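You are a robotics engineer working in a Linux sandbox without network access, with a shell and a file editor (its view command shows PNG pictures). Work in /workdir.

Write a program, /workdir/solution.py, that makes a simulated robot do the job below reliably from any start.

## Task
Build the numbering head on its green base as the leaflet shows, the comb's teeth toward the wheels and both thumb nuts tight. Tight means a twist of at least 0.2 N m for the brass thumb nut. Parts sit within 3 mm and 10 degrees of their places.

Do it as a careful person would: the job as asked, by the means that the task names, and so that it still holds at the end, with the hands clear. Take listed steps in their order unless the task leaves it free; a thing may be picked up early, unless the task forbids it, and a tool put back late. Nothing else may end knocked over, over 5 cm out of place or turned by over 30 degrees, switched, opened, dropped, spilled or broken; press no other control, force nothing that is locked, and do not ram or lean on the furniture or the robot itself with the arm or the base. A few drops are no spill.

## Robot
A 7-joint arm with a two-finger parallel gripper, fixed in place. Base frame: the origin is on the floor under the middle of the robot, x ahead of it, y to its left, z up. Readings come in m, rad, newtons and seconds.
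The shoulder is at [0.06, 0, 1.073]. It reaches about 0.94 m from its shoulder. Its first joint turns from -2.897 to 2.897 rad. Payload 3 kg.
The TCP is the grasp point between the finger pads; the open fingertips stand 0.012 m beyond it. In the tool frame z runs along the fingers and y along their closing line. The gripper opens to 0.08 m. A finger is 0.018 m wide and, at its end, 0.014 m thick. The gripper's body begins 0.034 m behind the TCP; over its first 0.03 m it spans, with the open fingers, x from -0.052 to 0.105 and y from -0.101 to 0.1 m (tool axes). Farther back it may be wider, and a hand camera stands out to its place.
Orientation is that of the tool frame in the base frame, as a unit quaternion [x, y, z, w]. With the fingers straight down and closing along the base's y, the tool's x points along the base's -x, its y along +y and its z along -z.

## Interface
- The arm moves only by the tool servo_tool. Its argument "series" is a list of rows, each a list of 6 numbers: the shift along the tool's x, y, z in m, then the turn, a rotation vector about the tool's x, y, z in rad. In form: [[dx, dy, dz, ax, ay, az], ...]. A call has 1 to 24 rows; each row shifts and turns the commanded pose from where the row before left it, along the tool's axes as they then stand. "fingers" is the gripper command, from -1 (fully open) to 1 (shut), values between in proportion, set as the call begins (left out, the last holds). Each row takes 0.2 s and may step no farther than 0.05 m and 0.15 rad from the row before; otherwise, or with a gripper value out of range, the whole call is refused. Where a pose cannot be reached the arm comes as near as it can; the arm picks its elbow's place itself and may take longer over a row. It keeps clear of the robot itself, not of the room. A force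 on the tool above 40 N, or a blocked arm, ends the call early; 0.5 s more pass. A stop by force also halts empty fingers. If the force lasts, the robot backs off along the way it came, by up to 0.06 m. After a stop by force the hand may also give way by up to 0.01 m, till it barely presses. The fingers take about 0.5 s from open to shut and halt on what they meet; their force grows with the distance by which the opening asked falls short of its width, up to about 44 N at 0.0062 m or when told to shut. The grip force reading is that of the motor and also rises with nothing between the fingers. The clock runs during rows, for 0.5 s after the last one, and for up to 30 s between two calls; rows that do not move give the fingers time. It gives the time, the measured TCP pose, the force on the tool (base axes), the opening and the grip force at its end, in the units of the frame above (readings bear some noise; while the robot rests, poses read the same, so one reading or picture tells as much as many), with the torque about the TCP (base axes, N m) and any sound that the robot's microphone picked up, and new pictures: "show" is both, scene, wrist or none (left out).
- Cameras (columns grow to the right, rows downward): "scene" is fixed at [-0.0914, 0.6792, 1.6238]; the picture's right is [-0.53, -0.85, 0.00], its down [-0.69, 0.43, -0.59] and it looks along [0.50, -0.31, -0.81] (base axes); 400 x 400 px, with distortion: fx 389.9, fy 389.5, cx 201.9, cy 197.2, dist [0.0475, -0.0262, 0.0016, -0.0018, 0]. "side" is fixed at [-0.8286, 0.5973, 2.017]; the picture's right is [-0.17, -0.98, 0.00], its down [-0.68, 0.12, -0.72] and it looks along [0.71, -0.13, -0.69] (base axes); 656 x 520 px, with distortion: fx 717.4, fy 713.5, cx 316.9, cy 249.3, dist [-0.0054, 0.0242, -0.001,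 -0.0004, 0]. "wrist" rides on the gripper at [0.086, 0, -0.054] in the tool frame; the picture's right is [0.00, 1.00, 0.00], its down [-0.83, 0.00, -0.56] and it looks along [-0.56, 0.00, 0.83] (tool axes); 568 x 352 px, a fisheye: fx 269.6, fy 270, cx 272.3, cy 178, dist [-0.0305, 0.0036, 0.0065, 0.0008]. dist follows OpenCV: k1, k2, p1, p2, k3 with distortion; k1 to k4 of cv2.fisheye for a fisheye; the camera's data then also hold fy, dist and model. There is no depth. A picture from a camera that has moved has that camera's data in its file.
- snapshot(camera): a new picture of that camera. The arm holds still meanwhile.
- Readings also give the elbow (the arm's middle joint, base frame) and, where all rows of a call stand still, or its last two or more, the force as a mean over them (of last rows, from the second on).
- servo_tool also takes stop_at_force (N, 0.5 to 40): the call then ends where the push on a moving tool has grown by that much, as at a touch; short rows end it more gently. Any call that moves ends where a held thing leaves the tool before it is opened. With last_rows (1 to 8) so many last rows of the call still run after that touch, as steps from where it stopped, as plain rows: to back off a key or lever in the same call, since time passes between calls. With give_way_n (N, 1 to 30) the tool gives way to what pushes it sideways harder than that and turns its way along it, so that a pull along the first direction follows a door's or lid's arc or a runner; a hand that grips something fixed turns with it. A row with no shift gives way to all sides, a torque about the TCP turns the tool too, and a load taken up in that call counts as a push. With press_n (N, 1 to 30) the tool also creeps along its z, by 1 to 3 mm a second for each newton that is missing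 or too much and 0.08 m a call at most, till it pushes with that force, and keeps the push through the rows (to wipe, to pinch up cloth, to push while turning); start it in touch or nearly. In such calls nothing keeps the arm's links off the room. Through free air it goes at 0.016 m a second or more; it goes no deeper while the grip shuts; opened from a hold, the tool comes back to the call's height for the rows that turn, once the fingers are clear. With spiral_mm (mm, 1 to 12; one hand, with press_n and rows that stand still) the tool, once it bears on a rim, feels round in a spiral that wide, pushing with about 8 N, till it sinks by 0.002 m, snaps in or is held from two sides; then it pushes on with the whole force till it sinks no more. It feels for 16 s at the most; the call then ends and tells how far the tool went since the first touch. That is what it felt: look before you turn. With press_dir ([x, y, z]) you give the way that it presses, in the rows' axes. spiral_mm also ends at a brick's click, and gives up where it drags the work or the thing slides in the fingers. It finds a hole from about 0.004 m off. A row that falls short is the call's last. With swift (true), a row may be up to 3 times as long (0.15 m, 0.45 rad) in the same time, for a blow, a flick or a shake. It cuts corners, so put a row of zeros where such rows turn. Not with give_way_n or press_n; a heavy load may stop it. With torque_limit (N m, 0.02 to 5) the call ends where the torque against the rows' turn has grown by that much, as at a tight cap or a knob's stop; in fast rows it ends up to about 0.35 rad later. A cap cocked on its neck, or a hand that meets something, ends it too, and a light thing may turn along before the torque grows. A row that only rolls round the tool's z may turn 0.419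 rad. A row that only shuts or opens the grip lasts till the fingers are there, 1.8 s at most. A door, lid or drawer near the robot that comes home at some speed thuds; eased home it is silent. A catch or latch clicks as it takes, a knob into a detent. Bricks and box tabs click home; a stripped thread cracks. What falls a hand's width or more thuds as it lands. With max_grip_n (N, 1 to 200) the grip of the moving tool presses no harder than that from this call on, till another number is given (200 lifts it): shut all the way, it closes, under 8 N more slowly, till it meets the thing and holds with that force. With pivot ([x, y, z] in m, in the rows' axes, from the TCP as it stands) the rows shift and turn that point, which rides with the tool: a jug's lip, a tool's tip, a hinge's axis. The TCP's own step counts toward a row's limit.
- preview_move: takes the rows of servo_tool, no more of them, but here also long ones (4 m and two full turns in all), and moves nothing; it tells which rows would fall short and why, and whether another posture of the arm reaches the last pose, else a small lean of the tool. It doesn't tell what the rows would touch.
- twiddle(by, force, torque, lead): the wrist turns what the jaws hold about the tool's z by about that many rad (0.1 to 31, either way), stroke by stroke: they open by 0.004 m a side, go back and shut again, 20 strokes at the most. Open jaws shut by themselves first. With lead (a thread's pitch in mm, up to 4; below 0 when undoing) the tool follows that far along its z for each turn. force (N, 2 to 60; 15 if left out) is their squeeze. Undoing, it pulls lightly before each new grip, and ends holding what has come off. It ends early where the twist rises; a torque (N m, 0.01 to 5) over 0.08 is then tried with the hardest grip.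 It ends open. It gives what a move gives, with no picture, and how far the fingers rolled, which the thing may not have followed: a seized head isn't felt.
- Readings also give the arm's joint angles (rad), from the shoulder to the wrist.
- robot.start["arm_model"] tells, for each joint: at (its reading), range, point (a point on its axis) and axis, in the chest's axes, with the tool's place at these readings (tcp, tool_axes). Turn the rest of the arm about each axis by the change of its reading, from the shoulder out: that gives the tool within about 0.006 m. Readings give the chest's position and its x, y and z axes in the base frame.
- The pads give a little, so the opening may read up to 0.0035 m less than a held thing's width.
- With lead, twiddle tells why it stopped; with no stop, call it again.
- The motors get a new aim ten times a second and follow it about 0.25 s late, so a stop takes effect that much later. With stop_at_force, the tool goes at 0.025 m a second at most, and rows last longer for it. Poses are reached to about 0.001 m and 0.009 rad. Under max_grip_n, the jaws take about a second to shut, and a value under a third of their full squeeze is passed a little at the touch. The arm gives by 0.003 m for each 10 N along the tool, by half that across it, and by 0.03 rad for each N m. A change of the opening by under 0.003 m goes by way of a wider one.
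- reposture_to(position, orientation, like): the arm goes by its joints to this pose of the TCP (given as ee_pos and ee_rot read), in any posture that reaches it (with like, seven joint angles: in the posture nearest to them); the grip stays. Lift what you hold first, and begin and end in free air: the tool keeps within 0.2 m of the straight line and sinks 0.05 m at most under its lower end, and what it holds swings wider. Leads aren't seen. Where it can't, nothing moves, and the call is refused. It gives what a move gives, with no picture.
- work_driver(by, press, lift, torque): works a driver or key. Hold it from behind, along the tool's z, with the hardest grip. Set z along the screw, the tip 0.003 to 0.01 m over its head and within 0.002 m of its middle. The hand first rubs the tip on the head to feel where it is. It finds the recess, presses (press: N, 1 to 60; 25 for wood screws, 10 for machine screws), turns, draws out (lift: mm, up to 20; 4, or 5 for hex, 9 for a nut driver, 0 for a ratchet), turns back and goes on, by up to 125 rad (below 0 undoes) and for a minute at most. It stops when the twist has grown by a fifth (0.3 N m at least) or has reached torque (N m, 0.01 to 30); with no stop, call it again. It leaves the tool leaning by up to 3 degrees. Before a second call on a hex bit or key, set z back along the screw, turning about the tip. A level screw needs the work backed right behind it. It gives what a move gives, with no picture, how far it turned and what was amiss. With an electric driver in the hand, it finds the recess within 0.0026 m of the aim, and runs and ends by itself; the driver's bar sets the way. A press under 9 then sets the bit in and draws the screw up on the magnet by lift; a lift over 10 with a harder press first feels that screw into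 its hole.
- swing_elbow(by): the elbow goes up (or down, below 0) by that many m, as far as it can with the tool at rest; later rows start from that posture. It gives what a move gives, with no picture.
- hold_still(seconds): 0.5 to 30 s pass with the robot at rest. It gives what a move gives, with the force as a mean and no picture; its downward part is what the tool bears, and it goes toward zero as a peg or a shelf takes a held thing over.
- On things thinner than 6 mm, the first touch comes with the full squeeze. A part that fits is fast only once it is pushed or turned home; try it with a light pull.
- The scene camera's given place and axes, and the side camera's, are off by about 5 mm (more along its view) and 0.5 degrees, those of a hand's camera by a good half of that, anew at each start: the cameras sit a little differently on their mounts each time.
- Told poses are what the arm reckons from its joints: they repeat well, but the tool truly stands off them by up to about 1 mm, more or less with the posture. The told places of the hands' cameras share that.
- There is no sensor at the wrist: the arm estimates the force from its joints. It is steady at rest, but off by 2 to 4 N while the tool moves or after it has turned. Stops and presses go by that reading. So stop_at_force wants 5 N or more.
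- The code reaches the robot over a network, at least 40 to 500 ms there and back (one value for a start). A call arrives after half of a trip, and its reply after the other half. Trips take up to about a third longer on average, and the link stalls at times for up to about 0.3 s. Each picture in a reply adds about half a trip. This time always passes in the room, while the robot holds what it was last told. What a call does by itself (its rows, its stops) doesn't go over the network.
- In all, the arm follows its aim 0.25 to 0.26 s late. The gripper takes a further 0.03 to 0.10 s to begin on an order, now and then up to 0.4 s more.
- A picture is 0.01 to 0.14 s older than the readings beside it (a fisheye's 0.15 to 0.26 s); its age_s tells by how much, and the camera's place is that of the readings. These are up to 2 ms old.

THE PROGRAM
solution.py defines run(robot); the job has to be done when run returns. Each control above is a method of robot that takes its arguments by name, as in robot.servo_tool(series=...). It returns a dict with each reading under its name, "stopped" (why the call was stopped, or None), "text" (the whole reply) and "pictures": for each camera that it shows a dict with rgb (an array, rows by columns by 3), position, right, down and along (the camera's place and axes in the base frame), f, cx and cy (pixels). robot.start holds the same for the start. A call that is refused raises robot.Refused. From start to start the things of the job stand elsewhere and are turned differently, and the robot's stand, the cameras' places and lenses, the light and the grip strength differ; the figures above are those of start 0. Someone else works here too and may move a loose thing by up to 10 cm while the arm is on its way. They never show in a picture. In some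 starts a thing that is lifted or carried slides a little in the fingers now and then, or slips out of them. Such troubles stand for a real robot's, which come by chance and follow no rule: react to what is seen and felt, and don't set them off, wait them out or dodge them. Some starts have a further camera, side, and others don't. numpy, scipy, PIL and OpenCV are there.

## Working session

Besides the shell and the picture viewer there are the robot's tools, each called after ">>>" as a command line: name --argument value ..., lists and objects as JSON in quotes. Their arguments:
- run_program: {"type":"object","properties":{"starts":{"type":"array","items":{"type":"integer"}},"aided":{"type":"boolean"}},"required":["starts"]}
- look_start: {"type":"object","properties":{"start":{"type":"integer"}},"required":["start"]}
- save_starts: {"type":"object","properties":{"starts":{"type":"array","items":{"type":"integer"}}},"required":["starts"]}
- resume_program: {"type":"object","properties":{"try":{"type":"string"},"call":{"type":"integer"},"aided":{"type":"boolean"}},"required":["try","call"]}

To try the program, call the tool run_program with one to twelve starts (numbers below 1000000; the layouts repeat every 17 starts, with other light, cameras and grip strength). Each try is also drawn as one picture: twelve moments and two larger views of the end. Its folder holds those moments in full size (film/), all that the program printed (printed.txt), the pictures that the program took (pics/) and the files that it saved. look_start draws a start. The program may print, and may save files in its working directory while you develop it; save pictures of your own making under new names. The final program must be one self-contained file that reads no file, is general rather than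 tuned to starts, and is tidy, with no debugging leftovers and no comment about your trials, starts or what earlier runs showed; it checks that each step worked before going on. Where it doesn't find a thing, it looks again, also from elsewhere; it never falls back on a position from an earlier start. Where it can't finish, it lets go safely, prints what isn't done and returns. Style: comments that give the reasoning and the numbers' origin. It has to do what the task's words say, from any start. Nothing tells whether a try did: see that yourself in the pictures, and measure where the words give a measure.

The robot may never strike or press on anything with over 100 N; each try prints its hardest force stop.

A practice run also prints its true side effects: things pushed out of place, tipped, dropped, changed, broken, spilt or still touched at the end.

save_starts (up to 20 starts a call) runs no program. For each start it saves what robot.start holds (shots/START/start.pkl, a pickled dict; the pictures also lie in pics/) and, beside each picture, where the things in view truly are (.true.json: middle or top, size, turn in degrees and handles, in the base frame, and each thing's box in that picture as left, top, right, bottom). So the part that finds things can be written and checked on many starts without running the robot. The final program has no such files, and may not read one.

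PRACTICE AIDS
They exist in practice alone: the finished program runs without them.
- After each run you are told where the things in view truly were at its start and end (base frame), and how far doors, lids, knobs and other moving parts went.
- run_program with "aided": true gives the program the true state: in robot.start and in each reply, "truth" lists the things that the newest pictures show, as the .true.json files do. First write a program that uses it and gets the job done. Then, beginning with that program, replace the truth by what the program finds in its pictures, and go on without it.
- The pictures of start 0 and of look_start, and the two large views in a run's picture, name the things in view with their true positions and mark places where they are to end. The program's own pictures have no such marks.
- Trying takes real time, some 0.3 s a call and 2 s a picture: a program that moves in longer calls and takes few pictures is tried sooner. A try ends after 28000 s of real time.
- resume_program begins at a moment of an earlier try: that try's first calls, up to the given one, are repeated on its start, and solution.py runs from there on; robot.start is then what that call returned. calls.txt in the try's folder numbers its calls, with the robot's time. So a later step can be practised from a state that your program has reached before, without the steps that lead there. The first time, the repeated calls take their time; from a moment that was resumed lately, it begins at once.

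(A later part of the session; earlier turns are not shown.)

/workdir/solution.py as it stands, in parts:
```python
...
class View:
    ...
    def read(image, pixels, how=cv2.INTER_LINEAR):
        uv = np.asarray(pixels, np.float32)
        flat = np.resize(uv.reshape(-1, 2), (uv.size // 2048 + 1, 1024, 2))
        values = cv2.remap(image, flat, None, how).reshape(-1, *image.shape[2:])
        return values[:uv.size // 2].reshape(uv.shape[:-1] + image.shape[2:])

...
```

View /workdir/view/a.png

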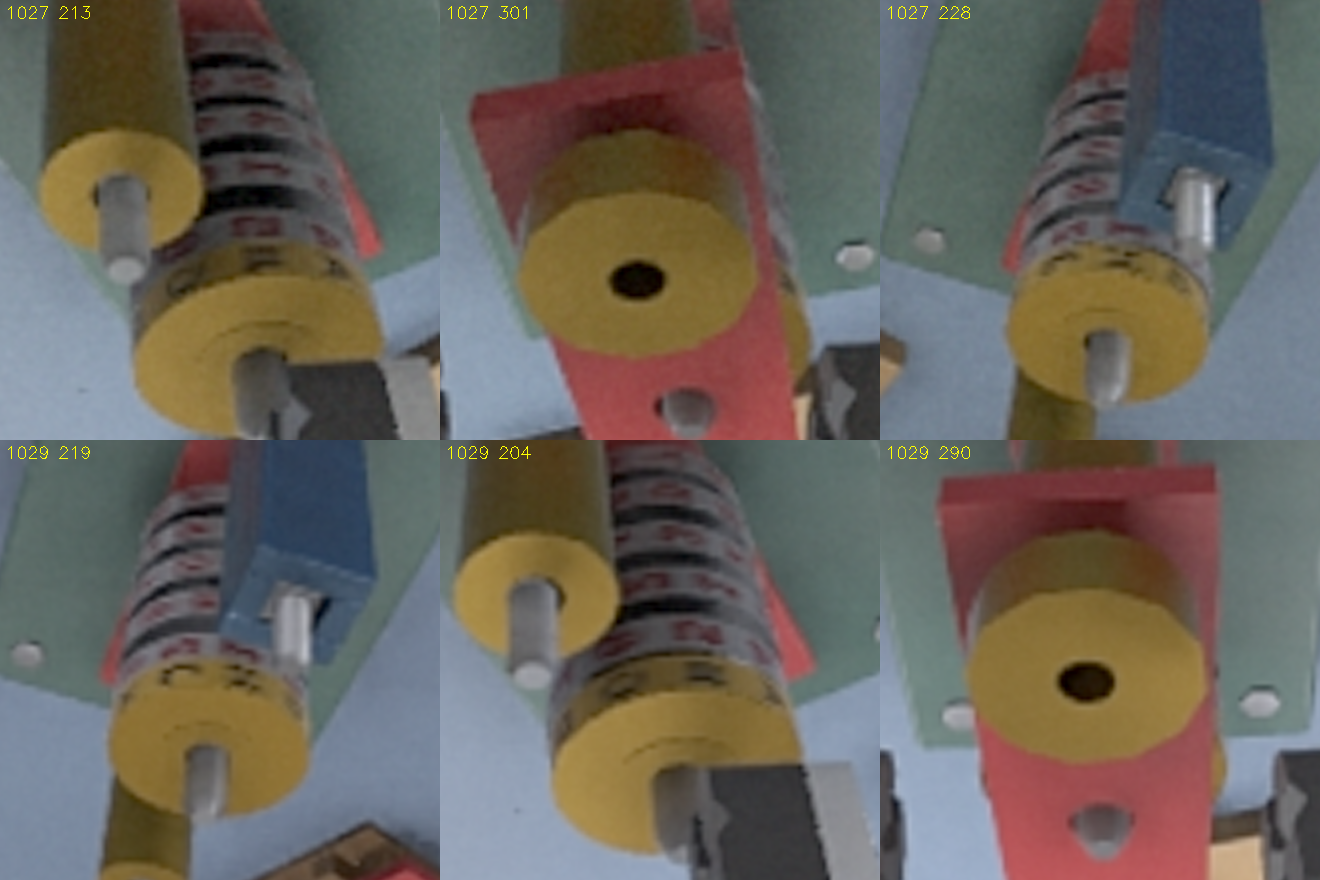

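```bash
cd /workdir && cmp solution.py bak/solution_final_b.py && echo same && wc -l solution.py && python3 -c "import ast;ast.parse(open('solution.py').read());print('parses')" && grep -nE "open\(|truth|pickle|imwrite|np\.(load|save)|DEV" solution.py | head
```

```text
same
1839 solution.py
parses
```

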